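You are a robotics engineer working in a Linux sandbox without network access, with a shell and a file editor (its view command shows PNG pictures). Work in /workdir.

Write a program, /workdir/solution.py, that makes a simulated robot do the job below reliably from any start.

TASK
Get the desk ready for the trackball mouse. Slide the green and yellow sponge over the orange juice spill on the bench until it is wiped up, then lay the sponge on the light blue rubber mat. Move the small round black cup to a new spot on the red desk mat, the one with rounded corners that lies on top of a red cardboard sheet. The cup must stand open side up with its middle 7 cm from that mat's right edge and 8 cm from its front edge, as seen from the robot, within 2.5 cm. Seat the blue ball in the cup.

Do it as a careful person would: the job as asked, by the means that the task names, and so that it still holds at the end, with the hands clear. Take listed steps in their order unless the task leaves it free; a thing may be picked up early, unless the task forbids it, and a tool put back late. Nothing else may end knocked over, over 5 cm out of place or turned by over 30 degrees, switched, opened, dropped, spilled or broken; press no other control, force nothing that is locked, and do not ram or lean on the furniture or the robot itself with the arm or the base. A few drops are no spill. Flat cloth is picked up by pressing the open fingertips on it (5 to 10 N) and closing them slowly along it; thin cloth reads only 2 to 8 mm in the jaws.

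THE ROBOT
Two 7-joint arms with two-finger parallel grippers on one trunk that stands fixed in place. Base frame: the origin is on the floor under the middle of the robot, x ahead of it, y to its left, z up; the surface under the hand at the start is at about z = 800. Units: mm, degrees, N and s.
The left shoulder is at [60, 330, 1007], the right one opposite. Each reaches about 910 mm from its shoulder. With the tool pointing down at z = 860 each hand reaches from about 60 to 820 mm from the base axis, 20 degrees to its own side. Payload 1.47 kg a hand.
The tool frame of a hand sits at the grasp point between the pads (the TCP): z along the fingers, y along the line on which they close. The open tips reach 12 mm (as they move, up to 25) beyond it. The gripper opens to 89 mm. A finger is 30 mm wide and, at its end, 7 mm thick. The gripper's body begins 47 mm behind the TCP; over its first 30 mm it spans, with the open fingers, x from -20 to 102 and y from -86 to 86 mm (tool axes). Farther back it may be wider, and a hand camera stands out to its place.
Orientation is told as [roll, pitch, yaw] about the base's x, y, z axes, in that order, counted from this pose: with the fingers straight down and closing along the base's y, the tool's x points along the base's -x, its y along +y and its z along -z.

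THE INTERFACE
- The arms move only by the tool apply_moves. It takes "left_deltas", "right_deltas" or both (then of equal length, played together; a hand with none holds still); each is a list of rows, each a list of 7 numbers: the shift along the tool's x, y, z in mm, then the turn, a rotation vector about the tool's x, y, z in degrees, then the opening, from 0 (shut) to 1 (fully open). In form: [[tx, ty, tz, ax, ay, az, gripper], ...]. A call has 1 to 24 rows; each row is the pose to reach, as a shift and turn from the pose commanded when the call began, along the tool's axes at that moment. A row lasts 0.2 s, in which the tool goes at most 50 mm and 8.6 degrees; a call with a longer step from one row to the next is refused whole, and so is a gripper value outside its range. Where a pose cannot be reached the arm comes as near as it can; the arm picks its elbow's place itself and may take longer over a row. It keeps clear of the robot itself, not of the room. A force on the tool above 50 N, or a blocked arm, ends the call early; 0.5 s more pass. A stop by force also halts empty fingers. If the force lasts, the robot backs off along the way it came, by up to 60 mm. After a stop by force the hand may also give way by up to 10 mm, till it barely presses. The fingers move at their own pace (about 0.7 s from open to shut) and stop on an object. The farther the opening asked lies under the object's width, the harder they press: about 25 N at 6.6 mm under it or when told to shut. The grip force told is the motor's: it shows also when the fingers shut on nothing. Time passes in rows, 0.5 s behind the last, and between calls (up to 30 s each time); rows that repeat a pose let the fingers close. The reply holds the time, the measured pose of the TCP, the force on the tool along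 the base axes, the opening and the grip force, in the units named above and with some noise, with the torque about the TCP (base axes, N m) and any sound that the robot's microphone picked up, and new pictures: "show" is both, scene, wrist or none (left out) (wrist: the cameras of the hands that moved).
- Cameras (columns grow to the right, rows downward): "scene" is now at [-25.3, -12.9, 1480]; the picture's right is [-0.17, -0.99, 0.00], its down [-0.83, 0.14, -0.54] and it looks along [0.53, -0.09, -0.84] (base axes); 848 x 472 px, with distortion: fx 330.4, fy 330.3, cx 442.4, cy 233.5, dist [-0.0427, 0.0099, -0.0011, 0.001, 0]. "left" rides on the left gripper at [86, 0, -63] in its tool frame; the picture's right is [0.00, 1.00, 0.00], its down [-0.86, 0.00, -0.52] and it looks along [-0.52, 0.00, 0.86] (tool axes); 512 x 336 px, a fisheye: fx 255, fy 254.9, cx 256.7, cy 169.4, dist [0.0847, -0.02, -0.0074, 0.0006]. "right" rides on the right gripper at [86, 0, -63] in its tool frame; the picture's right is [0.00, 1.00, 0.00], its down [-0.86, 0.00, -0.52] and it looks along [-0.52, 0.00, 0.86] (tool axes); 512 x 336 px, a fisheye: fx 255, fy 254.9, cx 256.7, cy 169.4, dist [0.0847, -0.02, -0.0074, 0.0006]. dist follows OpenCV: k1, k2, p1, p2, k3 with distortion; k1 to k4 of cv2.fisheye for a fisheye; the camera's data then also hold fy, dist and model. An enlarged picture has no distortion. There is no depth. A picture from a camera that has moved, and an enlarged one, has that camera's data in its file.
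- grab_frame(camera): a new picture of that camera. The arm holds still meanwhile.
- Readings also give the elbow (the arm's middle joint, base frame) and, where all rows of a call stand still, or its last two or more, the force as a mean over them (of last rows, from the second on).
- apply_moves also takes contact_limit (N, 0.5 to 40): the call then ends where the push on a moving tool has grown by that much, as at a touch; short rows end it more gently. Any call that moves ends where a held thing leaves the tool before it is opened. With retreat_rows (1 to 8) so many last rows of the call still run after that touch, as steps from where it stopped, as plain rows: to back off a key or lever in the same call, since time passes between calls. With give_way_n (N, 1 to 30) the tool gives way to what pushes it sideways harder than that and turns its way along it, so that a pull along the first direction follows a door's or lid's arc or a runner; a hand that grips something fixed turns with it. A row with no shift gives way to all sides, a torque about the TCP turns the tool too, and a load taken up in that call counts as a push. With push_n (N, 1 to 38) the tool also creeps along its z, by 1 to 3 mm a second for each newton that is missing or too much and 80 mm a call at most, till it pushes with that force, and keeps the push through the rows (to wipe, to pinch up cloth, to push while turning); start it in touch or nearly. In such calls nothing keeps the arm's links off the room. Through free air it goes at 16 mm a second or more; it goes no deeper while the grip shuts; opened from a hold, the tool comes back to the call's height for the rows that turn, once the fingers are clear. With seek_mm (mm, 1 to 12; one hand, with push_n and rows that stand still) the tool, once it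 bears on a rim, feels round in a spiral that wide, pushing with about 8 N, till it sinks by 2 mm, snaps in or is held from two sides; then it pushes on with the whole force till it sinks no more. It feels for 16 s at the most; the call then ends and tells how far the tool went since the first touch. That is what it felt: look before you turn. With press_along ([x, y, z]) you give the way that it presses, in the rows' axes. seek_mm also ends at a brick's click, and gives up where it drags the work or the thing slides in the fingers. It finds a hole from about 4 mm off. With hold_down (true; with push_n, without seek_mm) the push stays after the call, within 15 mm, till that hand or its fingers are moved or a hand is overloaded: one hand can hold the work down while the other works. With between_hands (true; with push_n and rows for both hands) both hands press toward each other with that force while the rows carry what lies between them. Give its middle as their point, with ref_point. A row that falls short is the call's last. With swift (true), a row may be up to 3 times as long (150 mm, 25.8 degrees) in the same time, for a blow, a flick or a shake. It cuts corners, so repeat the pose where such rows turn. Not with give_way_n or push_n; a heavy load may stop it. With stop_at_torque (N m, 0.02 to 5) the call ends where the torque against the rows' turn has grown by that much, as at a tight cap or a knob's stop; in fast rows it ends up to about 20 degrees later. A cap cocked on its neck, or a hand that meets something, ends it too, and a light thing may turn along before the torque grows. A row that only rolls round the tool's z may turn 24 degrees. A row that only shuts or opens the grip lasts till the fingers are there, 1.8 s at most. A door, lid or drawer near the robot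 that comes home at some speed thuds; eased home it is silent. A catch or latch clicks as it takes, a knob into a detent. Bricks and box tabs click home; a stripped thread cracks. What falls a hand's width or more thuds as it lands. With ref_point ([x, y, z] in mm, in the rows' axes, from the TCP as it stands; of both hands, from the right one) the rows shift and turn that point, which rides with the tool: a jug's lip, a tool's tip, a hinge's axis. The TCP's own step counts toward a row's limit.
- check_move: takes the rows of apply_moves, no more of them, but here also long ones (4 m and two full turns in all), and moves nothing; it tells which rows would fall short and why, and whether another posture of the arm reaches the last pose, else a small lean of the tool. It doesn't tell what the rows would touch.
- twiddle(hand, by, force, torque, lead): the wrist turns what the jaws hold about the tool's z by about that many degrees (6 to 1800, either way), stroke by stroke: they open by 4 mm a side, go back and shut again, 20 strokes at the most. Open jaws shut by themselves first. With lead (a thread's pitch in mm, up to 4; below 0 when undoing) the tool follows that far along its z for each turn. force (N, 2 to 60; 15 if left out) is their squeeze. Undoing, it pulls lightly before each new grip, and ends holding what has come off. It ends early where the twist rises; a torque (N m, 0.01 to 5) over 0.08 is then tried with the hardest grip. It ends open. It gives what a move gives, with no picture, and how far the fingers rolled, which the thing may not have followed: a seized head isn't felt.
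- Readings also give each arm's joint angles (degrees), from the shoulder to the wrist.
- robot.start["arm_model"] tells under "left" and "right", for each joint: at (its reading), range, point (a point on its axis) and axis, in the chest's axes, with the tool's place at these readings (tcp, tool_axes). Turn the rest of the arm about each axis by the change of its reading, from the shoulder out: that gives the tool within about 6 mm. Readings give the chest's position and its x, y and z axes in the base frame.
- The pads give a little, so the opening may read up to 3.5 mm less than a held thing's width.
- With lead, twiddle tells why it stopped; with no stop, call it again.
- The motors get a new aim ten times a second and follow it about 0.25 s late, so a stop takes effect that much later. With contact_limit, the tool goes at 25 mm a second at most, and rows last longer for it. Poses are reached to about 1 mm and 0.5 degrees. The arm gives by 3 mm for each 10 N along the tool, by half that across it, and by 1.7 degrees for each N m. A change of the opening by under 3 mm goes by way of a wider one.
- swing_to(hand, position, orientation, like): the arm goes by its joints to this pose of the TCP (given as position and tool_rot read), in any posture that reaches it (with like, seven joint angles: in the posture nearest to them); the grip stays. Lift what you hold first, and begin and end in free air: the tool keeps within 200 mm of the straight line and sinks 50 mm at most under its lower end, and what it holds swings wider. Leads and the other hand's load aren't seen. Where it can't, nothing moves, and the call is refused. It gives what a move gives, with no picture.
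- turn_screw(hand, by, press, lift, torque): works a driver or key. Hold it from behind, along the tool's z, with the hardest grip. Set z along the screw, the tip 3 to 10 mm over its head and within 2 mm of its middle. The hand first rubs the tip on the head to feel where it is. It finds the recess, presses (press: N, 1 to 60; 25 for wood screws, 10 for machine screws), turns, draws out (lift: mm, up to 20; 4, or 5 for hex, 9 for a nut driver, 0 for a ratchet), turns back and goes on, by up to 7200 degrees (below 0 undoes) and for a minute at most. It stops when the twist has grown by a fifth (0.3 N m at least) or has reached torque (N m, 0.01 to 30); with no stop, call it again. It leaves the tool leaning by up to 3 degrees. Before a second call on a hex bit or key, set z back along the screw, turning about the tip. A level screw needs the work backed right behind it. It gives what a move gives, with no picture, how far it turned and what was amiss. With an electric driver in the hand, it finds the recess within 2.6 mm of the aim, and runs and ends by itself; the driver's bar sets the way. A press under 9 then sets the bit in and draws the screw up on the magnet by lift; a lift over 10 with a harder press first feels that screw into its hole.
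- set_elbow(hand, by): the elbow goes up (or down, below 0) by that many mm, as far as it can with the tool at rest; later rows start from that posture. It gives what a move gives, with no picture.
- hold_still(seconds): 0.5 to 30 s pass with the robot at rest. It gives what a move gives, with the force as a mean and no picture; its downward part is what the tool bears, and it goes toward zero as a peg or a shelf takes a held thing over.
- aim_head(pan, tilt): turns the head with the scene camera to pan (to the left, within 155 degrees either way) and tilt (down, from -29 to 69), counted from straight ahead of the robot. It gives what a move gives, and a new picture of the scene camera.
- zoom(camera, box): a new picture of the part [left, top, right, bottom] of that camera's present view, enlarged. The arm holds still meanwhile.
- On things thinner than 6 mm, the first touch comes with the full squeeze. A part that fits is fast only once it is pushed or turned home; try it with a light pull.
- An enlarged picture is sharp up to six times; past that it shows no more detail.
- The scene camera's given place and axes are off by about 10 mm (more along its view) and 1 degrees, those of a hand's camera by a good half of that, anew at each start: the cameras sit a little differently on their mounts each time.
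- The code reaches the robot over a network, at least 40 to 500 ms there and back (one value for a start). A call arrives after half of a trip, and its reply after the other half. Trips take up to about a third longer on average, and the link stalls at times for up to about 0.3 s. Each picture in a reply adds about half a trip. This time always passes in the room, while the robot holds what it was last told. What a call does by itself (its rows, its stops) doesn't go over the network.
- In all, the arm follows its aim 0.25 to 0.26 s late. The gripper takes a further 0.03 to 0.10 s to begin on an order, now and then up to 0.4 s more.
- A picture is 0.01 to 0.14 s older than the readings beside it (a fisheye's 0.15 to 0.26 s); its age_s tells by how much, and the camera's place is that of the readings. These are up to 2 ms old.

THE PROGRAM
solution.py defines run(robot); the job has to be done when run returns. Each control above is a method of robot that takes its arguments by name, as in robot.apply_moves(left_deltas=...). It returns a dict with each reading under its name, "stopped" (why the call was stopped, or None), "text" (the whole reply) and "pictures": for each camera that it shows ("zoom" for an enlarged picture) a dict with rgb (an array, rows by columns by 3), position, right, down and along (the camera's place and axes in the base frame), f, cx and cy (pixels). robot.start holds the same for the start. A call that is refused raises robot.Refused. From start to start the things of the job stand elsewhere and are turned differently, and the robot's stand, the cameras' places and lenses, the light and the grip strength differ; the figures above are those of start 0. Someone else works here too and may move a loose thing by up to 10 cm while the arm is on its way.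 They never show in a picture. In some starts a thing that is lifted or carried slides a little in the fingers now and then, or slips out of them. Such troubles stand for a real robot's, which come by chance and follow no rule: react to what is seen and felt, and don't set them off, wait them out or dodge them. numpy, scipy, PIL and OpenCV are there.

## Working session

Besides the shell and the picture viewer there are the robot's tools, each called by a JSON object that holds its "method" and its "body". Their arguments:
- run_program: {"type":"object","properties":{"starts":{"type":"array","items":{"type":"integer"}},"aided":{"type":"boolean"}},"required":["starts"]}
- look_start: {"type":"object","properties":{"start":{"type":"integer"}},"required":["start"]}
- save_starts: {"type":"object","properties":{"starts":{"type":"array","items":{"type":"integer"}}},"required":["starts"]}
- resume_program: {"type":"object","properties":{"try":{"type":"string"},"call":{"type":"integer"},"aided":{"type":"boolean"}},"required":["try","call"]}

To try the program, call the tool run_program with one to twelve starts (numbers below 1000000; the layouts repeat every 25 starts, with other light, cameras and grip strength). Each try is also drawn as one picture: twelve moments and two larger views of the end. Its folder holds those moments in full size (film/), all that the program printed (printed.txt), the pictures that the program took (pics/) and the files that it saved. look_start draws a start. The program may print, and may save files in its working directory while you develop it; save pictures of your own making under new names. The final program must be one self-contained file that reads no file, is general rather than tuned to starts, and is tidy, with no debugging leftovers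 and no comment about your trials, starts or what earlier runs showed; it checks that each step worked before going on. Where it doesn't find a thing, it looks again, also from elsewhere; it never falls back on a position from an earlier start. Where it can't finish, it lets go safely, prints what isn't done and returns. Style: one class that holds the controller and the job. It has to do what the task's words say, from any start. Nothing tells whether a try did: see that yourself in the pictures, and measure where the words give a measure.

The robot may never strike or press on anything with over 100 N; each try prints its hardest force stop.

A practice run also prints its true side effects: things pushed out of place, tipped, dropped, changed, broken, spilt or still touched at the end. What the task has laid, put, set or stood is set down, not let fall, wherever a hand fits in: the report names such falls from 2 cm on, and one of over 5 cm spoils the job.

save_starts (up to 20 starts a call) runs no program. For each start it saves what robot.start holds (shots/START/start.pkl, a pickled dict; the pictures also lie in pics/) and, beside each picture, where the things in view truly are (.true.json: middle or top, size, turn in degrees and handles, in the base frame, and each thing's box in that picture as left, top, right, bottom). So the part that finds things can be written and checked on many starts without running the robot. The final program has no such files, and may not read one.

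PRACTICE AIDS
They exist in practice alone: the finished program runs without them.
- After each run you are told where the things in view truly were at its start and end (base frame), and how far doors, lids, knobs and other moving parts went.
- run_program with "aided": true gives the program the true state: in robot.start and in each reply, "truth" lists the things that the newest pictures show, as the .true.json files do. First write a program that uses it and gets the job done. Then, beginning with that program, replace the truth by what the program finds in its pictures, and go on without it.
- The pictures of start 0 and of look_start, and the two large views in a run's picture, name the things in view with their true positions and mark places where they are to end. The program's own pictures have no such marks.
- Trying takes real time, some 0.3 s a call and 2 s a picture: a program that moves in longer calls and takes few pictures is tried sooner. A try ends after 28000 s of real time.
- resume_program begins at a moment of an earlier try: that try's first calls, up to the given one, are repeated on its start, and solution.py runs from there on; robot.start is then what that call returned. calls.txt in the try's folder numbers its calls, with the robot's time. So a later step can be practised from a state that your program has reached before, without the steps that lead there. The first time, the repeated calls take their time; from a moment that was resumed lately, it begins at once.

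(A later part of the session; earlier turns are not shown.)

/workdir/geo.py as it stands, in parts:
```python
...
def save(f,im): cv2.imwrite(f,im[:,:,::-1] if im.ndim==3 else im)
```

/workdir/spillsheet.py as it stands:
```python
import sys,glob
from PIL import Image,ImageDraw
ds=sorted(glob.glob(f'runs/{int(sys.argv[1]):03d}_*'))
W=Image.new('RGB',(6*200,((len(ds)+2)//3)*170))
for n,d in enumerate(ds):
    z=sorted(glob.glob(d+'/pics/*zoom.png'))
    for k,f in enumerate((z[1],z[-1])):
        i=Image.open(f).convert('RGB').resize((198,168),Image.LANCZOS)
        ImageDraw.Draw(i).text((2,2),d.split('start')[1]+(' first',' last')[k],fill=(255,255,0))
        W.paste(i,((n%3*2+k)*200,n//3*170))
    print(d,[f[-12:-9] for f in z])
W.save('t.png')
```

```bash
cd /workdir && python3 - <<'E'
import glob,re,numpy as np
cw,bw,sz=[],[],[]
for d in sorted(glob.glob('runs/00[789]_*')):
    try: L=open(d+'/log.txt').read()
    except: L=open(d+'/printed.txt').read()
    cw+=[float(x) for x in re.findall(r'grip right 35\.00.* w([\d.]+) g',L)]
    bw+=[float(x) for x in re.findall(r'grip right 25\.00.* w([\d.]+) g',L)]
    sz+=[float(x) for x in re.findall(r'move left \[[^,]+,[^,]+,82[4-7]\.\d*,\S+ -> \w+ at \[[^,]+,[^,]+,([\d.]+),',L)]
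for n,a,lim in (('cup width',cw,(39,47)),('ball width',bw,(29,37)),('sponge touch z',sz,(830,847))): print(n,len(a),min(a),max(a),'limits',lim)
E
cp job.py solution.py && diff job_run14.py solution.py; md5sum solution.py
```

```text
cup width 36 43.7 44.4 limits (39, 47)
ball width 36 33.3 33.9 limits (29, 37)
sponge touch z 36 831.2 837.6 limits (830, 847)
570a571
>         ball = self.morph(ball, cv2.MORPH_DILATE, 2)  # its edge mirrors what is around it
810c811,814
<         """The ball's centre where two lines of sight meet, and a picture of it from straight above."""
---
>         """The ball's centre, and a picture of it from straight above.
> 
>         Where two lines of sight meet tells whether it lies still, and whether it lies on top of something.
>         """
822,823c826,829
<             if norm(ends[0] - ends[1]) < 3 and height > BALL_RADIUS - 4:
<                 return (seen[1] if height < BALL_RADIUS + 3 else ends[1]), views[1]
---
>             on_mat = self.coloured(self.top_view(views[1], centre, 30, BALL_RADIUS)[1], "red").mean() > 0.25
>             resting = np.clip(height, BALL_RADIUS, BALL_RADIUS + RED_MAT_HEIGHT * on_mat)
>             if norm(ends[0] - ends[1]) < 5 and height > resting - 9:
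>                 return (self.find_ball(views[1], resting) if height < resting + 9 else ends[1]), views[1]
2475355e0ae59cec768b329d3c847ce3  solution.py
```

{"method": "run_program", "body": {"starts": [503128,517449,524860,538271,546905,552036,569614,573741,581368,597152,604297,618820]}}

```text
start 503128: the program ran to its end; ended at 220 s after 127 calls; force stops 0; side effects: none; picture: runs/015_start503128/film.png
truly, at the start (base frame, mm): sponge middle [303.0, 20.0, 816.0]; silicone mat middle [590.0, 350.0, 801.0], turned -89.0 degrees; trackball cup middle [694.0, -186.0, 816.0], turned -90.0 degrees; red desk mat top [825.0, -200.0, 805.0], turned -90.0 degrees; trackball middle [236.0, -257.0, 817.0], turned 179.0 degrees; trackball cup top [694.0, -186.0, 808.0], turned -90.0 degrees; wrapped base plate middle [590.0, -348.0, 809.0], turned -90.0 degrees; leg middle [592.0, 133.0, 804.0], turned to -0.0 degrees (shut 0.0, open 4.0); pair of tweezers middle [600.0, 138.0, 804.0], turned -6.0 degrees; wrapped right keyboard case middle [588.0, -196.0, 828.0], turned -90.0 degrees; cable middle [679.0, -305.0, 805.0], turned to 0.0 degrees (shut -55.0, open 55.0); wrapped left keyboard case middle [594.0, -64.0, 827.0], turned -90.0 degrees; controller board middle [705.0, -274.0, 813.0], turned -97.0 degrees; cable middle [708.0, -307.0, 805.0], turned to 0.0 degrees (shut -55.0, open 55.0); controller box middle [703.0, -261.0, 810.0], turned -96.0 degrees; cross screwdriver middle [600.0, -510.0, 815.0], turned -2.0 degrees
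truly, at the end (base frame, mm): sponge middle [606.0, 260.0, 819.0]; silicone mat middle [590.0, 350.0, 801.0], turned -89.0 degrees; trackball cup middle [692.0, -374.0, 816.0], turned -90.0 degrees; red desk mat top [825.0, -200.0, 805.0], turned -90.0 degrees; trackball middle [692.0, -374.0, 826.0], turned 171.0 degrees; trackball cup top [692.0, -374.0, 808.0], turned -90.0 degrees; key tester switch middle [550.0, -562.0, 821.0], turned to -12.0 degrees (shut -12.0, open 12.0); test key a middle [576.0, -568.0, 844.0], slid to -0.0 (shut 0.0, open 4.0); test key s middle [576.0, -596.0, 844.0], slid to -0.0 (shut 0.0, open 4.0); test key d middle [576.0, -624.0, 844.0], slid to -0.0 (shut 0.0, open 4.0); test key f middle [576.0, -652.0, 844.0], slid to -0.0 (shut 0.0, open 4.0); brown key switch middle [519.0, -753.0, 812.0], turned 88.0 degrees; brown key switch middle [533.0, -732.0, 812.0], turned -84.0 degrees; key tester middle [603.0, -610.0, 819.0], turned -90.0 degrees; cross screwdriver middle [600.0, -510.0, 815.0], turned -2.0 degrees; brown key switch middle [553.0, -735.0, 812.0], turned 146.0 degrees
truly, parts that move: leg turns from 0 (shut) to 4 (open) degrees: -0 at the start, -0 to -0 on the way, -0 at the end; cable turns from -55 (shut) to 55 (open) degrees: 0 at the start, 0 to 0 on the way, 0 at the end; cable turns from -55 (shut) to 55 (open) degrees: 0 at the start, 0 to 0 on the way, 0 at the end; cable turns from -55 (shut) to 55 (open) degrees: 0 at the start, 0 to 0 on the way, 0 at the end; test key a slides from 0 (shut) to 4 (open) mm: -0 at the start, -0 to -0 on the way, -0 at the end; key tester switch turns from -12 (shut) to 12 (open) degrees: -12 at the start, -12 to -12 on the way, -12 at the end; test key s slides from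 0 (shut) to 4 (open) mm: -0 at the start, -0 to -0 on the way, -0 at the end; test key d slides from 0 (shut) to 4 (open) mm: -0 at the start, -0 to -0 on the way, -0 at the end
All done.

start 517449: the program ran to its end; ended at 188 s after 126 calls; force stops 0; side effects: none; picture: runs/015_start517449/film.png
truly, at the start (base frame, mm): sponge middle [353.0, 257.0, 816.0]; silicone mat middle [590.0, 450.0, 801.0], turned -89.0 degrees; trackball cup middle [694.0, -86.0, 816.0], turned -90.0 degrees; red desk mat top [825.0, -100.0, 805.0], turned -90.0 degrees; trackball middle [314.0, -339.0, 817.0], turned 9.0 degrees; trackball cup top [694.0, -86.0, 808.0], turned -90.0 degrees; wrapped base plate middle [590.0, -248.0, 809.0], turned -90.0 degrees; cross screwdriver middle [600.0, -410.0, 815.0], turned -2.0 degrees; test key a middle [576.0, -468.0, 844.0], slid to -0.0 (shut 0.0, open 4.0); key tester switch middle [550.0, -462.0, 821.0], turned to -12.0 degrees (shut -12.0, open 12.0); test key s middle [576.0, -496.0, 844.0], slid to -0.0 (shut 0.0, open 4.0); leg middle [592.0, 233.0, 804.0], turned to -0.0 degrees (shut 0.0, open 4.0); pair of tweezers middle [600.0, 238.0, 804.0], turned -6.0 degrees; cable middle [679.0, -205.0, 805.0], turned to 0.0 degrees (shut -55.0, open 55.0); test key d middle [576.0, -524.0, 844.0], slid to -0.0 (shut 0.0, open 4.0); cable middle [708.0, -207.0, 805.0], turned to 0.0 degrees (shut -55.0, open 55.0)
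truly, at the end (base frame, mm): sponge middle [604.0, 358.0, 819.0]; silicone mat middle [590.0, 450.0, 801.0], turned -89.0 degrees; trackball cup middle [696.0, -270.0, 816.0], turned -90.0 degrees; red desk mat top [825.0, -100.0, 805.0], turned -90.0 degrees; trackball middle [696.0, -270.0, 826.0], turned 16.0 degrees; trackball cup top [696.0, -270.0, 808.0], turned -90.0 degrees; stem middle [511.0, -652.0, 808.0], slid to -0.0 (shut 0.0, open 4.0); brown key switch middle [519.0, -653.0, 812.0], turned 88.0 degrees; brown key switch middle [533.0, -632.0, 812.0], turned -84.0 degrees; test key f middle [576.0, -552.0, 844.0], slid to -0.0 (shut 0.0, open 4.0); test key d middle [576.0, -524.0, 844.0], slid to -0.0 (shut 0.0, open 4.0); brown key switch middle [541.0, -654.0, 812.0], turned 115.0 degrees; stem middle [532.0, -678.0, 808.0], slid to -0.0 (shut 0.0, open 4.0); key tester switch middle [550.0, -462.0, 821.0], turned to -12.0 degrees (shut -12.0, open 12.0); test key s middle [576.0, -496.0, 844.0], slid to -0.0 (shut 0.0, open 4.0); brown key switch middle [534.0, -686.0, 812.0], turned -75.0 degrees
truly, parts that move: test key a slides from 0 (shut) to 4 (open) mm: -0 at the start, -0 to -0 on the way, -0 at the end; key tester switch turns from -12 (shut) to 12 (open) degrees: -12 at the start, -12 to -12 on the way, -12 at the end; test key s slides from 0 (shut) to 4 (open) mm: -0 at the start, -0 to -0 on the way, -0 at the end; leg turns from 0 (shut) to 4 (open) degrees: -0 at the start, -0 to -0 on the way, -0 at the end; cable turns from -55 (shut) to 55 (open) degrees: 0 at the start, 0 to 0 on the way, 0 at the end; test key d slides from 0 (shut) to 4 (open) mm: -0 at the start, -0 to -0 on the way, -0 at the end; cable turns from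 -55 (shut) to 55 (open) degrees: 0 at the start, 0 to 0 on the way, 0 at the end; test key f slides from 0 (shut) to 4 (open) mm: -0 at the start, -0 to -0 on the way, -0 at the end
All done.

start 524860: the program ran to its end; ended at 211 s after 125 calls; force stops 0; side effects: none; picture: runs/015_start524860/film.png
truly, at the start (base frame, mm): sponge middle [259.0, 193.0, 816.0]; silicone mat middle [590.0, 400.0, 801.0], turned -89.0 degrees; trackball cup middle [694.0, -136.0, 816.0], turned -90.0 degrees; red desk mat top [825.0, -150.0, 805.0], turned -90.0 degrees; trackball middle [233.0, -281.0, 817.0], turned -137.0 degrees; trackball cup top [694.0, -136.0, 808.0], turned -90.0 degrees; wrapped right keyboard case middle [588.0, -147.0, 828.0], turned -90.0 degrees; leg middle [592.0, 183.0, 804.0], turned to -0.0 degrees (shut 0.0, open 4.0); pair of tweezers middle [600.0, 187.0, 804.0], turned -6.0 degrees; wrapped base plate middle [590.0, -298.0, 809.0], turned -90.0 degrees; board brush middle [515.0, 350.0, 807.0], turned -84.0 degrees; wrapped left keyboard case middle [594.0, -14.0, 827.0], turned -90.0 degrees; cable middle [679.0, -255.0, 805.0], turned to 0.0 degrees (shut -55.0, open 55.0); controller board middle [705.0, -224.0, 813.0], turned -97.0 degrees; controller box middle [703.0, -211.0, 810.0], turned -96.0 degrees; controller board middle [708.0, -198.0, 813.0], turned -100.0 degrees
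truly, at the end (base frame, mm): sponge middle [607.0, 308.0, 819.0]; silicone mat middle [590.0, 400.0, 801.0], turned -89.0 degrees; trackball cup middle [696.0, -323.0, 816.0], turned -90.0 degrees; red desk mat top [825.0, -150.0, 805.0], turned -90.0 degrees; trackball middle [696.0, -323.0, 826.0], turned -135.0 degrees; trackball cup top [696.0, -323.0, 808.0], turned -90.0 degrees; key tester switch middle [549.0, -512.0, 821.0], turned to -12.0 degrees (shut -12.0, open 12.0); stem middle [511.0, -703.0, 808.0], slid to -0.0 (shut 0.0, open 4.0); test key s middle [576.0, -546.0, 844.0], slid to -0.0 (shut 0.0, open 4.0); test key d middle [576.0, -574.0, 844.0], slid to -0.0 (shut 0.0, open 4.0); brown key switch middle [519.0, -703.0, 812.0], turned 88.0 degrees; test key a middle [576.0, -518.0, 844.0], slid to -0.0 (shut 0.0, open 4.0); test key f middle [576.0, -602.0, 844.0], slid to -0.0 (shut 0.0, open 4.0); brown key switch middle [532.0, -682.0, 812.0], turned -84.0 degrees; brown key switch middle [540.0, -704.0, 812.0], turned 115.0 degrees; brown key switch middle [553.0, -685.0, 812.0], turned 146.0 degrees
truly, parts that move: leg turns from 0 (shut) to 4 (open) degrees: -0 at the start, -0 to -0 on the way, -0 at the end; cable turns from -55 (shut) to 55 (open) degrees: 0 at the start, 0 to 0 on the way, 0 at the end; cable turns from -55 (shut) to 55 (open) degrees: 0 at the start, 0 to 0 on the way, 0 at the end; cable turns from -55 (shut) to 55 (open) degrees: 0 at the start, 0 to 0 on the way, 0 at the end; cable turns from -55 (shut) to 55 (open) degrees: 0 at the start, 0 to 0 on the way, 0 at the end; key tester switch turns from -12 (shut) to 12 (open) degrees: -12 at the start, -12 to -12 on the way, -12 at the end; test key s slides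 from 0 (shut) to 4 (open) mm: -0 at the start, -0 to -0 on the way, -0 at the end; test key d slides from 0 (shut) to 4 (open) mm: -0 at the start, -0 to -0 on the way, -0 at the end
All done.

start 538271: the program ran to its end; ended at 226 s after 126 calls; force stops 0; side effects: none; picture: runs/015_start538271/film.png
truly, at the start (base frame, mm): sponge middle [389.0, 245.0, 816.0]; silicone mat middle [590.0, 400.0, 801.0], turned -89.0 degrees; trackball cup middle [694.0, -136.0, 816.0], turned -90.0 degrees; red desk mat top [825.0, -150.0, 805.0], turned -90.0 degrees; trackball middle [347.0, -171.0, 817.0], turned 131.0 degrees; wrapped right keyboard case middle [588.0, -146.0, 828.0], turned -90.0 degrees; leg middle [592.0, 183.0, 804.0], turned to -0.0 degrees (shut 0.0, open 4.0); pair of tweezers middle [600.0, 188.0, 804.0], turned -6.0 degrees; board brush middle [515.0, 350.0, 807.0], turned -84.0 degrees; wrapped base plate middle [590.0, -298.0, 809.0], turned -90.0 degrees; wrapped left keyboard case middle [594.0, -14.0, 827.0], turned -90.0 degrees; cable middle [679.0, -255.0, 805.0], turned to 0.0 degrees (shut -55.0, open 55.0)
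truly, at the end (base frame, mm): sponge middle [600.0, 306.0, 819.0]; silicone mat middle [590.0, 400.0, 801.0], turned -89.0 degrees; trackball cup middle [697.0, -323.0, 816.0], turned -89.0 degrees; red desk mat top [825.0, -150.0, 805.0], turned -90.0 degrees; trackball middle [697.0, -323.0, 826.0], turned 104.0 degrees; trackball cup top [697.0, -323.0, 808.0], turned -89.0 degrees; key tester switch middle [550.0, -512.0, 821.0], turned to -12.0 degrees (shut -12.0, open 12.0); stem middle [511.0, -702.0, 808.0], slid to -0.0 (shut 0.0, open 4.0); test key d middle [576.0, -574.0, 844.0], slid to -0.0 (shut 0.0, open 4.0); test key s middle [576.0, -546.0, 844.0], slid to -0.0 (shut 0.0, open 4.0); brown key switch middle [519.0, -703.0, 812.0], turned 88.0 degrees; test key f middle [576.0, -602.0, 844.0], slid to -0.0 (shut 0.0, open 4.0); test key a middle [576.0, -518.0, 844.0], slid to -0.0 (shut 0.0, open 4.0); brown key switch middle [533.0, -682.0, 812.0], turned -84.0 degrees; brown key switch middle [541.0, -704.0, 812.0], turned 115.0 degrees; brown key switch middle [553.0, -685.0, 812.0], turned 146.0 degrees
truly, parts that move: leg turns from 0 (shut) to 4 (open) degrees: -0 at the start, -0 to -0 on the way, -0 at the end; cable turns from -55 (shut) to 55 (open) degrees: 0 at the start, 0 to 0 on the way, 0 at the end; key tester switch turns from -12 (shut) to 12 (open) degrees: -12 at the start, -12 to -12 on the way, -12 at the end; test key d slides from 0 (shut) to 4 (open) mm: -0 at the start, -0 to -0 on the way, -0 at the end; test key s slides from 0 (shut) to 4 (open) mm: -0 at the start, -0 to -0 on the way, -0 at the end; test key f slides from 0 (shut) to 4 (open) mm: -0 at the start, -0 to -0 on the way, -0 at the end; test key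 a slides from 0 (shut) to 4 (open) mm: -0 at the start, -0 to -0 on the way, -0 at the end; cable turns from -55 (shut) to 55 (open) degrees: 0 at the start, 0 to 0 on the way, 0 at the end
All done.

start 546905: the program ran to its end; ended at 219 s after 125 calls; force stops 0; side effects: none; picture: runs/015_start546905/film.png
truly, at the start (base frame, mm): sponge middle [379.0, 124.0, 816.0]; silicone mat middle [590.0, 300.0, 801.0], turned -89.0 degrees; trackball cup middle [694.0, -236.0, 816.0], turned -90.0 degrees; red desk mat top [825.0, -250.0, 805.0], turned -90.0 degrees; trackball middle [236.0, -206.0, 817.0], turned -154.0 degrees; trackball cup top [694.0, -236.0, 808.0], turned -90.0 degrees; leg middle [592.0, 83.0, 804.0], turned to -0.0 degrees (shut 0.0, open 4.0); pair of tweezers middle [600.0, 87.0, 804.0], turned -6.0 degrees; board brush middle [515.0, 250.0, 807.0], turned -84.0 degrees; wrapped left keyboard case middle [594.0, -114.0, 827.0], turned -90.0 degrees; led board middle [720.0, 110.0, 802.0], turned -95.0 degrees; wrapped right keyboard case middle [588.0, -247.0, 828.0], turned -90.0 degrees; wrapped base plate middle [590.0, -398.0, 809.0], turned -90.0 degrees; led board middle [770.0, 110.0, 802.0], turned -86.0 degrees; green row board middle [590.0, 370.0, 805.0], turned -87.0 degrees; solder wire dispenser middle [728.0, 330.0, 807.0], turned 82.0 degrees
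truly, at the end (base frame, mm): sponge middle [605.0, 207.0, 819.0]; silicone mat middle [590.0, 300.0, 801.0], turned -89.0 degrees; trackball cup middle [695.0, -424.0, 816.0], turned -91.0 degrees; red desk mat top [825.0, -250.0, 805.0], turned -90.0 degrees; trackball middle [695.0, -424.0, 826.0], turned -162.0 degrees; trackball cup top [695.0, -424.0, 808.0], turned -91.0 degrees; key tester switch middle [549.0, -612.0, 821.0], turned to -12.0 degrees (shut -12.0, open 12.0); test key a middle [576.0, -618.0, 844.0], slid to -0.0 (shut 0.0, open 4.0); test key s middle [576.0, -646.0, 844.0], slid to -0.0 (shut 0.0, open 4.0); test key d middle [576.0, -674.0, 844.0], slid to -0.0 (shut 0.0, open 4.0); rinsing dish middle [530.0, 730.0, 815.0], turned -90.0 degrees; test key f middle [576.0, -702.0, 844.0], slid to -0.0 (shut 0.0, open 4.0); cross screwdriver middle [600.0, -560.0, 815.0], turned -2.0 degrees; key tester middle [603.0, -660.0, 819.0], turned -90.0 degrees; brown key switch middle [532.0, -782.0, 812.0], turned -84.0 degrees; brown key switch middle [519.0, -803.0, 812.0], turned 88.0 degrees
truly, parts that move: leg turns from 0 (shut) to 4 (open) degrees: -0 at the start, -0 to -0 on the way, -0 at the end; cable turns from -55 (shut) to 55 (open) degrees: 0 at the start, 0 to 0 on the way, 0 at the end; cable turns from -55 (shut) to 55 (open) degrees: 0 at the start, 0 to 0 on the way, 0 at the end; key tester switch turns from -12 (shut) to 12 (open) degrees: -12 at the start, -12 to -12 on the way, -12 at the end; test key a slides from 0 (shut) to 4 (open) mm: -0 at the start, -0 to -0 on the way, -0 at the end; test key s slides from 0 (shut) to 4 (open) mm: -0 at the start, -0 to -0 on the way, -0 at the end; test key d slides from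 0 (shut) to 4 (open) mm: -0 at the start, -0 to -0 on the way, -0 at the end; test key f slides from 0 (shut) to 4 (open) mm: -0 at the start, -0 to -0 on the way, -0 at the end
All done.

start 552036: the program ran to its end; ended at 221 s after 126 calls; force stops 0; side effects: none; picture: runs/015_start552036/film.png
truly, at the start (base frame, mm): sponge middle [315.0, 130.0, 816.0]; silicone mat middle [640.0, 400.0, 801.0], turned -89.0 degrees; trackball cup middle [744.0, -136.0, 816.0], turned -90.0 degrees; red desk mat top [875.0, -150.0, 805.0], turned -90.0 degrees; trackball middle [502.0, -368.0, 817.0], turned -166.0 degrees; trackball cup top [744.0, -136.0, 808.0], turned -90.0 degrees; leg middle [642.0, 183.0, 804.0], turned to -0.0 degrees (shut 0.0, open 4.0); pair of tweezers middle [650.0, 187.0, 804.0], turned -6.0 degrees; board brush middle [565.0, 350.0, 807.0], turned -84.0 degrees; wrapped left keyboard case middle [644.0, -14.0, 827.0], turned -90.0 degrees; wrapped right keyboard case middle [638.0, -147.0, 828.0], turned -90.0 degrees; wrapped base plate middle [640.0, -298.0, 809.0], turned -90.0 degrees; led board middle [770.0, 210.0, 802.0], turned -95.0 degrees; green row board middle [640.0, 470.0, 805.0], turned -87.0 degrees; cross screwdriver middle [650.0, -460.0, 815.0], turned -2.0 degrees; led board middle [820.0, 210.0, 802.0], turned -86.0 degrees
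truly, at the end (base frame, mm): sponge middle [654.0, 306.0, 819.0]; silicone mat middle [640.0, 400.0, 801.0], turned -89.0 degrees; trackball cup middle [743.0, -321.0, 816.0], turned -90.0 degrees; red desk mat top [875.0, -150.0, 805.0], turned -90.0 degrees; trackball middle [743.0, -321.0, 826.0], turned -161.0 degrees; trackball cup top [743.0, -321.0, 808.0], turned -90.0 degrees; key tester switch middle [599.0, -512.0, 821.0], turned to -12.0 degrees (shut -12.0, open 12.0); brown key switch middle [569.0, -703.0, 812.0], turned 88.0 degrees; brown key switch middle [582.0, -682.0, 812.0], turned -84.0 degrees; test key d middle [626.0, -574.0, 844.0], slid to -0.0 (shut 0.0, open 4.0); test key s middle [626.0, -546.0, 844.0], slid to -0.0 (shut 0.0, open 4.0); test key f middle [626.0, -602.0, 844.0], slid to -0.0 (shut 0.0, open 4.0); test key a middle [626.0, -518.0, 844.0], slid to -0.0 (shut 0.0, open 4.0); brown key switch middle [590.0, -704.0, 812.0], turned 115.0 degrees; brown key switch middle [603.0, -685.0, 812.0], turned 146.0 degrees; brown key switch middle [584.0, -736.0, 812.0], turned -75.0 degrees
truly, parts that move: leg turns from 0 (shut) to 4 (open) degrees: -0 at the start, -0 to -0 on the way, -0 at the end; key tester switch turns from -12 (shut) to 12 (open) degrees: -12 at the start, -12 to -12 on the way, -12 at the end; test key a slides from 0 (shut) to 4 (open) mm: -0 at the start, -0 to -0 on the way, -0 at the end; cable turns from -55 (shut) to 55 (open) degrees: 0 at the start, 0 to 0 on the way, 0 at the end; test key s slides from 0 (shut) to 4 (open) mm: -0 at the start, -0 to -0 on the way, -0 at the end; test key d slides from 0 (shut) to 4 (open) mm: -0 at the start, -0 to -0 on the way, -0 at the end; test key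 f slides from 0 (shut) to 4 (open) mm: -0 at the start, -0 to -0 on the way, -0 at the end; cable turns from -55 (shut) to 55 (open) degrees: 0 at the start, 0 to 0 on the way, 0 at the end
All done.

start 569614: the program ran to its end; ended at 206 s after 127 calls; force stops 0; side effects: none; picture: runs/015_start569614/film.png
truly, at the start (base frame, mm): sponge middle [293.0, 155.0, 816.0]; silicone mat middle [590.0, 400.0, 801.0], turned -89.0 degrees; trackball cup middle [694.0, -136.0, 816.0], turned -90.0 degrees; red desk mat top [825.0, -150.0, 805.0], turned -90.0 degrees; trackball middle [403.0, -339.0, 817.0], turned -74.0 degrees; wrapped right keyboard case middle [588.0, -147.0, 828.0], turned -90.0 degrees; wrapped base plate middle [590.0, -298.0, 809.0], turned -90.0 degrees; wrapped left keyboard case middle [594.0, -14.0, 827.0], turned -90.0 degrees; leg middle [592.0, 183.0, 804.0], turned to -0.0 degrees (shut 0.0, open 4.0); pair of tweezers middle [600.0, 187.0, 804.0], turned -6.0 degrees; cable middle [679.0, -255.0, 805.0], turned to 0.0 degrees (shut -55.0, open 55.0); controller board middle [705.0, -224.0, 813.0], turned -97.0 degrees; controller box middle [703.0, -211.0, 810.0], turned -96.0 degrees; controller board middle [708.0, -198.0, 813.0], turned -100.0 degrees; cable middle [708.0, -257.0, 805.0], turned to 0.0 degrees (shut -55.0, open 55.0); board brush middle [515.0, 350.0, 807.0], turned -84.0 degrees
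truly, at the end (base frame, mm): sponge middle [608.0, 306.0, 819.0]; silicone mat middle [590.0, 400.0, 801.0], turned -89.0 degrees; trackball cup middle [693.0, -325.0, 816.0], turned -90.0 degrees; red desk mat top [825.0, -150.0, 805.0], turned -90.0 degrees; trackball middle [693.0, -325.0, 826.0], turned -72.0 degrees; trackball cup top [693.0, -325.0, 808.0], turned -90.0 degrees; key tester switch middle [549.0, -512.0, 821.0], turned to -12.0 degrees (shut -12.0, open 12.0); stem middle [511.0, -703.0, 808.0], slid to -0.0 (shut 0.0, open 4.0); test key d middle [576.0, -574.0, 844.0], slid to -0.0 (shut 0.0, open 4.0); test key s middle [576.0, -546.0, 844.0], slid to -0.0 (shut 0.0, open 4.0); brown key switch middle [519.0, -703.0, 812.0], turned 88.0 degrees; test key f middle [576.0, -602.0, 844.0], slid to -0.0 (shut 0.0, open 4.0); test key a middle [576.0, -518.0, 844.0], slid to -0.0 (shut 0.0, open 4.0); brown key switch middle [532.0, -682.0, 812.0], turned -84.0 degrees; brown key switch middle [540.0, -704.0, 812.0], turned 115.0 degrees; brown key switch middle [553.0, -685.0, 812.0], turned 146.0 degrees
truly, parts that move: leg turns from 0 (shut) to 4 (open) degrees: -0 at the start, -0 to -0 on the way, -0 at the end; cable turns from -55 (shut) to 55 (open) degrees: 0 at the start, 0 to 0 on the way, 0 at the end; cable turns from -55 (shut) to 55 (open) degrees: 0 at the start, 0 to 0 on the way, 0 at the end; key tester switch turns from -12 (shut) to 12 (open) degrees: -12 at the start, -12 to -12 on the way, -12 at the end; test key d slides from 0 (shut) to 4 (open) mm: -0 at the start, -0 to -0 on the way, -0 at the end; test key s slides from 0 (shut) to 4 (open) mm: -0 at the start, -0 to -0 on the way, -0 at the end; test key f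 slides from 0 (shut) to 4 (open) mm: -0 at the start, -0 to -0 on the way, -0 at the end; test key a slides from 0 (shut) to 4 (open) mm: -0 at the start, -0 to -0 on the way, -0 at the end
All done.

start 573741: the program ran to its end; ended at 177 s after 123 calls; force stops 0; side effects: none; picture: runs/015_start573741/film.png
truly, at the start (base frame, mm): sponge middle [424.0, 2.0, 816.0]; silicone mat middle [640.0, 350.0, 801.0], turned -89.0 degrees; trackball cup middle [744.0, -186.0, 816.0], turned -90.0 degrees; red desk mat top [875.0, -200.0, 805.0], turned -90.0 degrees; trackball middle [438.0, -447.0, 817.0], turned -163.0 degrees; wrapped base plate middle [640.0, -348.0, 809.0], turned -90.0 degrees; test key a middle [626.0, -568.0, 844.0], slid to -0.0 (shut 0.0, open 4.0); key tester switch middle [600.0, -562.0, 821.0], turned to -12.0 degrees (shut -12.0, open 12.0); leg middle [642.0, 133.0, 804.0], turned to -0.0 degrees (shut 0.0, open 4.0); cross screwdriver middle [650.0, -510.0, 815.0], turned -2.0 degrees; pair of tweezers middle [650.0, 138.0, 804.0], turned -6.0 degrees; test key s middle [626.0, -596.0, 844.0], slid to -0.0 (shut 0.0, open 4.0); board brush middle [565.0, 300.0, 807.0], turned -84.0 degrees; wrapped left keyboard case middle [644.0, -64.0, 827.0], turned -90.0 degrees; wrapped right keyboard case middle [638.0, -196.0, 828.0], turned -90.0 degrees; test key d middle [626.0, -624.0, 844.0], slid to -0.0 (shut 0.0, open 4.0)
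truly, at the end (base frame, mm): sponge middle [656.0, 259.0, 819.0]; silicone mat middle [640.0, 350.0, 801.0], turned -89.0 degrees; trackball cup middle [745.0, -374.0, 816.0], turned -91.0 degrees; red desk mat top [875.0, -200.0, 805.0], turned -90.0 degrees; trackball middle [745.0, -374.0, 826.0], turned -152.0 degrees; trackball cup top [745.0, -374.0, 808.0], turned -91.0 degrees; key tester switch middle [600.0, -562.0, 821.0], turned to -12.0 degrees (shut -12.0, open 12.0); test key a middle [626.0, -568.0, 844.0], slid to -0.0 (shut 0.0, open 4.0); test key s middle [626.0, -596.0, 844.0], slid to -0.0 (shut 0.0, open 4.0); test key d middle [626.0, -624.0, 844.0], slid to -0.0 (shut 0.0, open 4.0); test key f middle [626.0, -652.0, 844.0], slid to -0.0 (shut 0.0, open 4.0); brown key switch middle [569.0, -753.0, 812.0], turned 88.0 degrees; brown key switch middle [583.0, -732.0, 812.0], turned -84.0 degrees
truly, parts that move: test key a slides from 0 (shut) to 4 (open) mm: -0 at the start, -0 to -0 on the way, -0 at the end; key tester switch turns from -12 (shut) to 12 (open) degrees: -12 at the start, -12 to -12 on the way, -12 at the end; leg turns from 0 (shut) to 4 (open) degrees: -0 at the start, -0 to -0 on the way, -0 at the end; test key s slides from 0 (shut) to 4 (open) mm: -0 at the start, -0 to -0 on the way, -0 at the end; test key d slides from 0 (shut) to 4 (open) mm: -0 at the start, -0 to -0 on the way, -0 at the end; test key f slides from 0 (shut) to 4 (open) mm: -0 at the start, -0 to -0 on the way, -0 at the end; cable turns from -55 (shut) to 55 (open) degrees: 0 at the start, 0 to 0 on the way, 0 at the end; cable turns from -55 (shut) to 55 (open) degrees: 0 at the start, 0 to 0 on the way, 0 at the end
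All done.

start 581368: the program ran to its end; ended at 187 s after 126 calls; force stops 0; side effects: none; picture: runs/015_start581368/film.png
truly, at the start (base frame, mm): sponge middle [319.0, 150.0, 816.0]; silicone mat middle [590.0, 350.0, 801.0], turned -89.0 degrees; trackball cup middle [694.0, -186.0, 816.0], turned -90.0 degrees; red desk mat top [825.0, -200.0, 805.0], turned -90.0 degrees; trackball middle [271.0, -261.0, 817.0], turned -97.0 degrees; trackball cup top [694.0, -186.0, 808.0], turned -90.0 degrees; wrapped right keyboard case middle [588.0, -197.0, 828.0], turned -90.0 degrees; leg middle [592.0, 133.0, 804.0], turned to -0.0 degrees (shut 0.0, open 4.0); pair of tweezers middle [600.0, 137.0, 804.0], turned -6.0 degrees; wrapped base plate middle [590.0, -348.0, 809.0], turned -90.0 degrees; wrapped left keyboard case middle [594.0, -64.0, 827.0], turned -90.0 degrees; board brush middle [515.0, 300.0, 807.0], turned -84.0 degrees; cable middle [679.0, -305.0, 805.0], turned to 0.0 degrees (shut -55.0, open 55.0); cross screwdriver middle [600.0, -510.0, 815.0], turned -2.0 degrees; controller board middle [705.0, -274.0, 813.0], turned -97.0 degrees; controller box middle [703.0, -261.0, 810.0], turned -96.0 degrees
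truly, at the end (base frame, mm): sponge middle [607.0, 258.0, 819.0]; silicone mat middle [590.0, 350.0, 801.0], turned -89.0 degrees; trackball cup middle [697.0, -374.0, 816.0], turned -90.0 degrees; red desk mat top [825.0, -200.0, 805.0], turned -90.0 degrees; trackball middle [697.0, -374.0, 826.0], turned -120.0 degrees; trackball cup top [697.0, -374.0, 808.0], turned -90.0 degrees; key tester switch middle [549.0, -562.0, 821.0], turned to -12.0 degrees (shut -12.0, open 12.0); test key a middle [576.0, -568.0, 844.0], slid to -0.0 (shut 0.0, open 4.0); test key s middle [576.0, -596.0, 844.0], slid to -0.0 (shut 0.0, open 4.0); test key d middle [576.0, -624.0, 844.0], slid to -0.0 (shut 0.0, open 4.0); test key f middle [576.0, -652.0, 844.0], slid to -0.0 (shut 0.0, open 4.0); brown key switch middle [519.0, -753.0, 812.0], turned 88.0 degrees; brown key switch middle [532.0, -732.0, 812.0], turned -84.0 degrees; key tester middle [603.0, -610.0, 819.0], turned -90.0 degrees; cross screwdriver middle [600.0, -510.0, 815.0], turned -2.0 degrees; brown key switch middle [553.0, -735.0, 812.0], turned 146.0 degrees
truly, parts that move: leg turns from 0 (shut) to 4 (open) degrees: -0 at the start, -0 to -0 on the way, -0 at the end; cable turns from -55 (shut) to 55 (open) degrees: 0 at the start, 0 to 0 on the way, 0 at the end; cable turns from -55 (shut) to 55 (open) degrees: 0 at the start, 0 to 0 on the way, 0 at the end; key tester switch turns from -12 (shut) to 12 (open) degrees: -12 at the start, -12 to -12 on the way, -12 at the end; cable turns from -55 (shut) to 55 (open) degrees: 0 at the start, 0 to 0 on the way, 0 at the end; test key a slides from 0 (shut) to 4 (open) mm: -0 at the start, -0 to -0 on the way, -0 at the end; test key s slides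 from 0 (shut) to 4 (open) mm: -0 at the start, -0 to -0 on the way, -0 at the end; test key d slides from 0 (shut) to 4 (open) mm: -0 at the start, -0 to -0 on the way, -0 at the end
All done.

start 597152: the program ran to its end; ended at 187 s after 125 calls; force stops 0; side effects: none; picture: runs/015_start597152/film.png
truly, at the start (base frame, mm): sponge middle [331.0, 236.0, 816.0]; silicone mat middle [590.0, 450.0, 801.0], turned -89.0 degrees; trackball cup middle [694.0, -86.0, 816.0], turned -90.0 degrees; red desk mat top [825.0, -100.0, 805.0], turned -90.0 degrees; trackball middle [256.0, -216.0, 817.0], turned 165.0 degrees; trackball cup top [694.0, -86.0, 808.0], turned -90.0 degrees; wrapped right keyboard case middle [588.0, -97.0, 828.0], turned -90.0 degrees; wrapped base plate middle [590.0, -248.0, 809.0], turned -90.0 degrees; leg middle [592.0, 233.0, 804.0], turned to -0.0 degrees (shut 0.0, open 4.0); pair of tweezers middle [600.0, 237.0, 804.0], turned -6.0 degrees; board brush middle [515.0, 400.0, 807.0], turned -84.0 degrees; cable middle [679.0, -205.0, 805.0], turned to 0.0 degrees (shut -55.0, open 55.0); wrapped left keyboard case middle [594.0, 36.0, 827.0], turned -90.0 degrees; cross screwdriver middle [600.0, -410.0, 815.0], turned -2.0 degrees; controller board middle [705.0, -174.0, 813.0], turned -97.0 degrees; controller box middle [703.0, -161.0, 810.0], turned -96.0 degrees
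truly, at the end (base frame, mm): sponge middle [605.0, 356.0, 819.0]; silicone mat middle [590.0, 450.0, 801.0], turned -89.0 degrees; trackball cup middle [693.0, -275.0, 816.0], turned -78.0 degrees; red desk mat top [825.0, -100.0, 805.0], turned -90.0 degrees; trackball middle [693.0, -275.0, 826.0], turned 171.0 degrees; trackball cup top [693.0, -275.0, 808.0], turned -78.0 degrees; stem middle [511.0, -653.0, 808.0], slid to -0.0 (shut 0.0, open 4.0); brown key switch middle [519.0, -653.0, 812.0], turned 88.0 degrees; brown key switch middle [532.0, -632.0, 812.0], turned -84.0 degrees; test key f middle [576.0, -552.0, 844.0], slid to -0.0 (shut 0.0, open 4.0); test key d middle [576.0, -524.0, 844.0], slid to -0.0 (shut 0.0, open 4.0); brown key switch middle [540.0, -654.0, 812.0], turned 115.0 degrees; stem middle [532.0, -678.0, 808.0], slid to -0.0 (shut 0.0, open 4.0); key tester switch middle [549.0, -462.0, 821.0], turned to -12.0 degrees (shut -12.0, open 12.0); test key s middle [576.0, -496.0, 844.0], slid to -0.0 (shut 0.0, open 4.0); brown key switch middle [534.0, -686.0, 812.0], turned -75.0 degrees
truly, parts that move: leg turns from 0 (shut) to 4 (open) degrees: -0 at the start, -0 to -0 on the way, -0 at the end; cable turns from -55 (shut) to 55 (open) degrees: 0 at the start, 0 to 0 on the way, 0 at the end; cable turns from -55 (shut) to 55 (open) degrees: 0 at the start, 0 to 0 on the way, 0 at the end; cable turns from -55 (shut) to 55 (open) degrees: 0 at the start, 0 to 0 on the way, 0 at the end; key tester switch turns from -12 (shut) to 12 (open) degrees: -12 at the start, -12 to -12 on the way, -12 at the end; test key f slides from 0 (shut) to 4 (open) mm: -0 at the start, -0 to -0 on the way, -0 at the end; test key d slides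 from 0 (shut) to 4 (open) mm: -0 at the start, -0 to -0 on the way, -0 at the end; test key s slides from 0 (shut) to 4 (open) mm: -0 at the start, -0 to -0 on the way, -0 at the end
All done.

start 604297: the program ran to its end; ended at 201 s after 124 calls; force stops 0; side effects: none; picture: runs/015_start604297/film.png
truly, at the start (base frame, mm): sponge middle [292.0, 203.0, 816.0]; silicone mat middle [590.0, 400.0, 801.0], turned -89.0 degrees; trackball cup middle [694.0, -136.0, 816.0], turned -90.0 degrees; red desk mat top [825.0, -150.0, 805.0], turned -90.0 degrees; trackball middle [426.0, -276.0, 817.0], turned -57.0 degrees; trackball cup top [694.0, -136.0, 808.0], turned -90.0 degrees; wrapped right keyboard case middle [588.0, -147.0, 828.0], turned -90.0 degrees; wrapped base plate middle [590.0, -298.0, 809.0], turned -90.0 degrees; leg middle [592.0, 183.0, 804.0], turned to -0.0 degrees (shut 0.0, open 4.0); pair of tweezers middle [600.0, 187.0, 804.0], turned -6.0 degrees; wrapped left keyboard case middle [594.0, -14.0, 827.0], turned -90.0 degrees; board brush middle [515.0, 350.0, 807.0], turned -84.0 degrees; cable middle [679.0, -255.0, 805.0], turned to 0.0 degrees (shut -55.0, open 55.0); cross screwdriver middle [600.0, -460.0, 815.0], turned -2.0 degrees; controller board middle [705.0, -224.0, 813.0], turned -97.0 degrees; controller box middle [703.0, -211.0, 810.0], turned -96.0 degrees
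truly, at the end (base frame, mm): sponge middle [608.0, 308.0, 819.0]; silicone mat middle [590.0, 400.0, 801.0], turned -89.0 degrees; trackball cup middle [694.0, -323.0, 816.0], turned -90.0 degrees; red desk mat top [825.0, -150.0, 805.0], turned -90.0 degrees; trackball middle [694.0, -323.0, 826.0], turned -67.0 degrees; trackball cup top [694.0, -323.0, 808.0], turned -90.0 degrees; key tester switch middle [549.0, -512.0, 821.0], turned to -12.0 degrees (shut -12.0, open 12.0); stem middle [511.0, -703.0, 808.0], slid to -0.0 (shut 0.0, open 4.0); test key d middle [576.0, -574.0, 844.0], slid to -0.0 (shut 0.0, open 4.0); test key s middle [576.0, -546.0, 844.0], slid to -0.0 (shut 0.0, open 4.0); brown key switch middle [519.0, -703.0, 812.0], turned 88.0 degrees; test key f middle [576.0, -602.0, 844.0], slid to -0.0 (shut 0.0, open 4.0); test key a middle [576.0, -518.0, 844.0], slid to -0.0 (shut 0.0, open 4.0); brown key switch middle [532.0, -682.0, 812.0], turned -84.0 degrees; brown key switch middle [540.0, -704.0, 812.0], turned 115.0 degrees; brown key switch middle [553.0, -685.0, 812.0], turned 146.0 degrees
truly, parts that move: leg turns from 0 (shut) to 4 (open) degrees: -0 at the start, -0 to -0 on the way, -0 at the end; cable turns from -55 (shut) to 55 (open) degrees: 0 at the start, 0 to 0 on the way, 0 at the end; cable turns from -55 (shut) to 55 (open) degrees: 0 at the start, 0 to 0 on the way, 0 at the end; cable turns from -55 (shut) to 55 (open) degrees: 0 at the start, 0 to 0 on the way, 0 at the end; key tester switch turns from -12 (shut) to 12 (open) degrees: -12 at the start, -12 to -12 on the way, -12 at the end; test key s slides from 0 (shut) to 4 (open) mm: -0 at the start, -0 to -0 on the way, -0 at the end; test key d slides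 from 0 (shut) to 4 (open) mm: -0 at the start, -0 to -0 on the way, -0 at the end; test key a slides from 0 (shut) to 4 (open) mm: -0 at the start, -0 to -0 on the way, -0 at the end
All done.

start 618820: the program ran to its end; ended at 177 s after 124 calls; force stops 0; side effects: none; picture: runs/015_start618820/film.png
truly, at the start (base frame, mm): sponge middle [352.0, 85.0, 816.0]; silicone mat middle [590.0, 400.0, 801.0], turned -89.0 degrees; trackball cup middle [694.0, -136.0, 816.0], turned -90.0 degrees; red desk mat top [825.0, -150.0, 805.0], turned -90.0 degrees; trackball middle [333.0, -293.0, 817.0], turned -151.0 degrees; wrapped right keyboard case middle [588.0, -147.0, 828.0], turned -90.0 degrees; wrapped base plate middle [590.0, -298.0, 809.0], turned -90.0 degrees; leg middle [592.0, 183.0, 804.0], turned to -0.0 degrees (shut 0.0, open 4.0); pair of tweezers middle [600.0, 187.0, 804.0], turned -6.0 degrees; wrapped left keyboard case middle [594.0, -14.0, 827.0], turned -90.0 degrees; cable middle [679.0, -255.0, 805.0], turned to 0.0 degrees (shut -55.0, open 55.0); controller box middle [703.0, -211.0, 810.0], turned -96.0 degrees; controller board middle [705.0, -224.0, 813.0], turned -97.0 degrees; board brush middle [515.0, 350.0, 807.0], turned -84.0 degrees; controller board middle [708.0, -198.0, 813.0], turned -100.0 degrees; cable middle [708.0, -257.0, 805.0], turned to 0.0 degrees (shut -55.0, open 55.0)
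truly, at the end (base frame, mm): sponge middle [606.0, 309.0, 819.0]; silicone mat middle [590.0, 400.0, 801.0], turned -89.0 degrees; trackball cup middle [695.0, -325.0, 816.0], turned -90.0 degrees; red desk mat top [825.0, -150.0, 805.0], turned -90.0 degrees; trackball middle [695.0, -325.0, 826.0], turned -159.0 degrees; trackball cup top [695.0, -325.0, 808.0], turned -90.0 degrees; key tester switch middle [549.0, -512.0, 821.0], turned to -12.0 degrees (shut -12.0, open 12.0); stem middle [511.0, -703.0, 808.0], slid to -0.0 (shut 0.0, open 4.0); test key d middle [576.0, -574.0, 844.0], slid to -0.0 (shut 0.0, open 4.0); test key s middle [576.0, -546.0, 844.0], slid to -0.0 (shut 0.0, open 4.0); brown key switch middle [519.0, -703.0, 812.0], turned 88.0 degrees; test key f middle [576.0, -602.0, 844.0], slid to -0.0 (shut 0.0, open 4.0); test key a middle [576.0, -518.0, 844.0], slid to -0.0 (shut 0.0, open 4.0); brown key switch middle [532.0, -682.0, 812.0], turned -84.0 degrees; brown key switch middle [540.0, -704.0, 812.0], turned 115.0 degrees; brown key switch middle [553.0, -685.0, 812.0], turned 146.0 degrees
truly, parts that move: leg turns from 0 (shut) to 4 (open) degrees: -0 at the start, -0 to -0 on the way, -0 at the end; cable turns from -55 (shut) to 55 (open) degrees: 0 at the start, 0 to 0 on the way, 0 at the end; cable turns from -55 (shut) to 55 (open) degrees: 0 at the start, 0 to 0 on the way, 0 at the end; cable turns from -55 (shut) to 55 (open) degrees: 0 at the start, 0 to 0 on the way, 0 at the end; controller box lid turns from 0 (shut) to 182 (open) degrees: 180.3 at the start, 180.3 to 180.3 on the way, 180.3 at the end; key tester switch turns from -12 (shut) to 12 (open) degrees: -12 at the start, -12 to -12 on the way, -12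 at the end; test key s slides from 0 (shut) to 4 (open) mm: -0 at the start, -0 to -0 on the way, -0 at the end; test key d slides from 0 (shut) to 4 (open) mm: -0 at the start, -0 to -0 on the way, -0 at the end
All done.
```

```bash
cd /workdir && python3 spillsheet.py 15 >/dev/null && cp t.png spill15.png && python3 - <<'E'
import glob,re,numpy as np
from PIL import Image,ImageDraw
ds=sorted(glob.glob('runs/015_*'))
W=Image.new('RGB',(3*420,4*130))
for n,d in enumerate(ds):
    i=Image.open(sorted(glob.glob(d+'/film/*.png'))[-1]).convert('RGB')
    i=i.crop((130,125,600,270)).resize((418,128),Image.LANCZOS)
    ImageDraw.Draw(i).text((2,2),d.split('start')[1],fill=(255,255,0)); W.paste(i,(n%3*420,n//3*130))
W.save('end15.png')
out=[]
for d in sorted(glob.glob('runs/00[789]_*')):
    try: L=open(d+'/log.txt').read()
    except: L=open(d+'/printed.txt').read()
    out+=[(round(float(z)-float(g)-6,1),d[14:]) for g,z in re.findall(r'move left \[[^,]+,[^,]+,(82[4-7]\.\d*),\S+ -> \w+ at \[[^,]+,[^,]+,([\d.]+),',L)]
print('touch height - bench - sponge (limits -2..15):',sorted(out))
E
for d in runs/015_*; do echo -n "${d#*start} $(cmp $d/solution.py solution.py && echo same) R$(ls $d/pics/*right.png | wc -l) L$(ls $d/pics/*left.png | wc -l) Z$(ls $d/pics/*zoom.png | wc -l); "; done
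```

```text
touch height - bench - sponge (limits -2..15): [(-0.8, '7721'), (-0.7, '5502'), (0.0, '15'), (0.4, '8803'), (0.4, '9916'), (0.6, '19'), (0.9, '4419'), (1.3, '16'), (1.4, '22'), (1.5, '18'), (1.6, '1031'), (1.6, '21'), (1.7, '7'), (1.8, '4'), (1.9, '6'), (2.0, '23'), (2.4, '11105'), (2.4, '24'), (2.4, '3'), (2.6, '3313'), (2.8, '2207'), (2.8, '5'), (2.9, '11'), (2.9, '8'), (3.3, '6610'), (3.5, '17'), (3.5, '20'), (3.6, '2'), (3.8, '13'), (3.9, '12'), (4.3, '14'), (4.6, '9'), (4.7, '10023'), (4.8, '12211'), (5.2, '1'), (5.6, '10')]
503128 same R21 L6 Z6; 517449 same R21 L6 Z6; 524860 same R21 L6 Z6; 538271 same R21 L6 Z6; 546905 same R21 L6 Z6; 552036 same R21 L6 Z6; 569614 same R21 L6 Z6; 573741 same R21 L6 Z5; 581368 same R21 L6 Z6; 597152 same R21 L6 Z6; 604297 same R21 L6 Z6; 618820 same R21 L6 Z6; 
```

View /workdir/spill15.png

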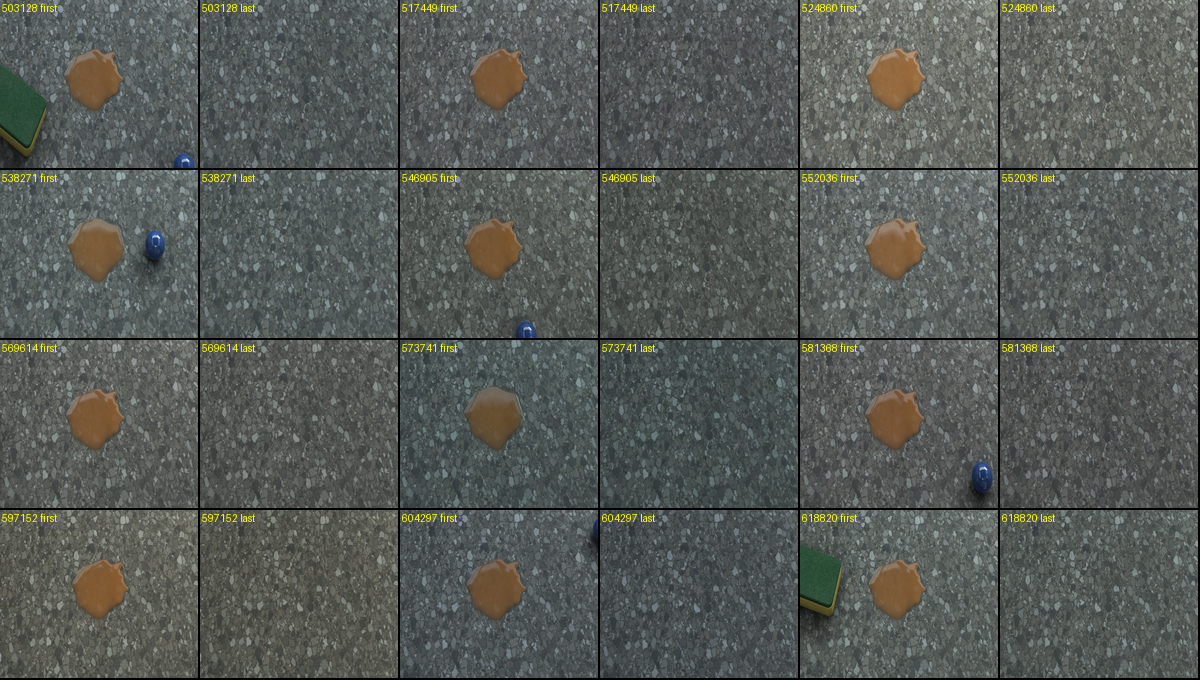

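View /workdir/end15.png

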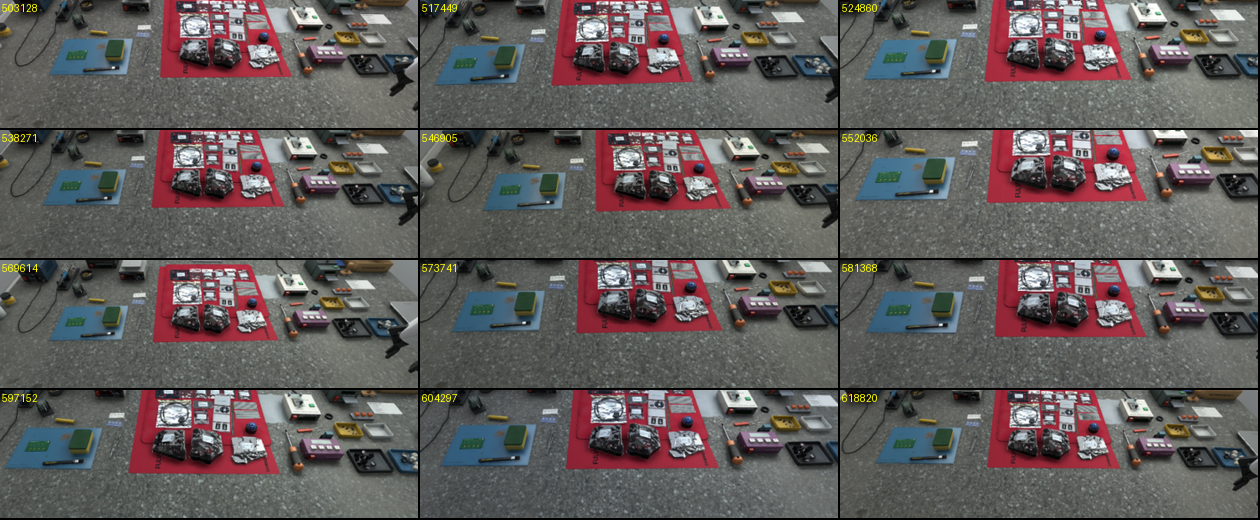

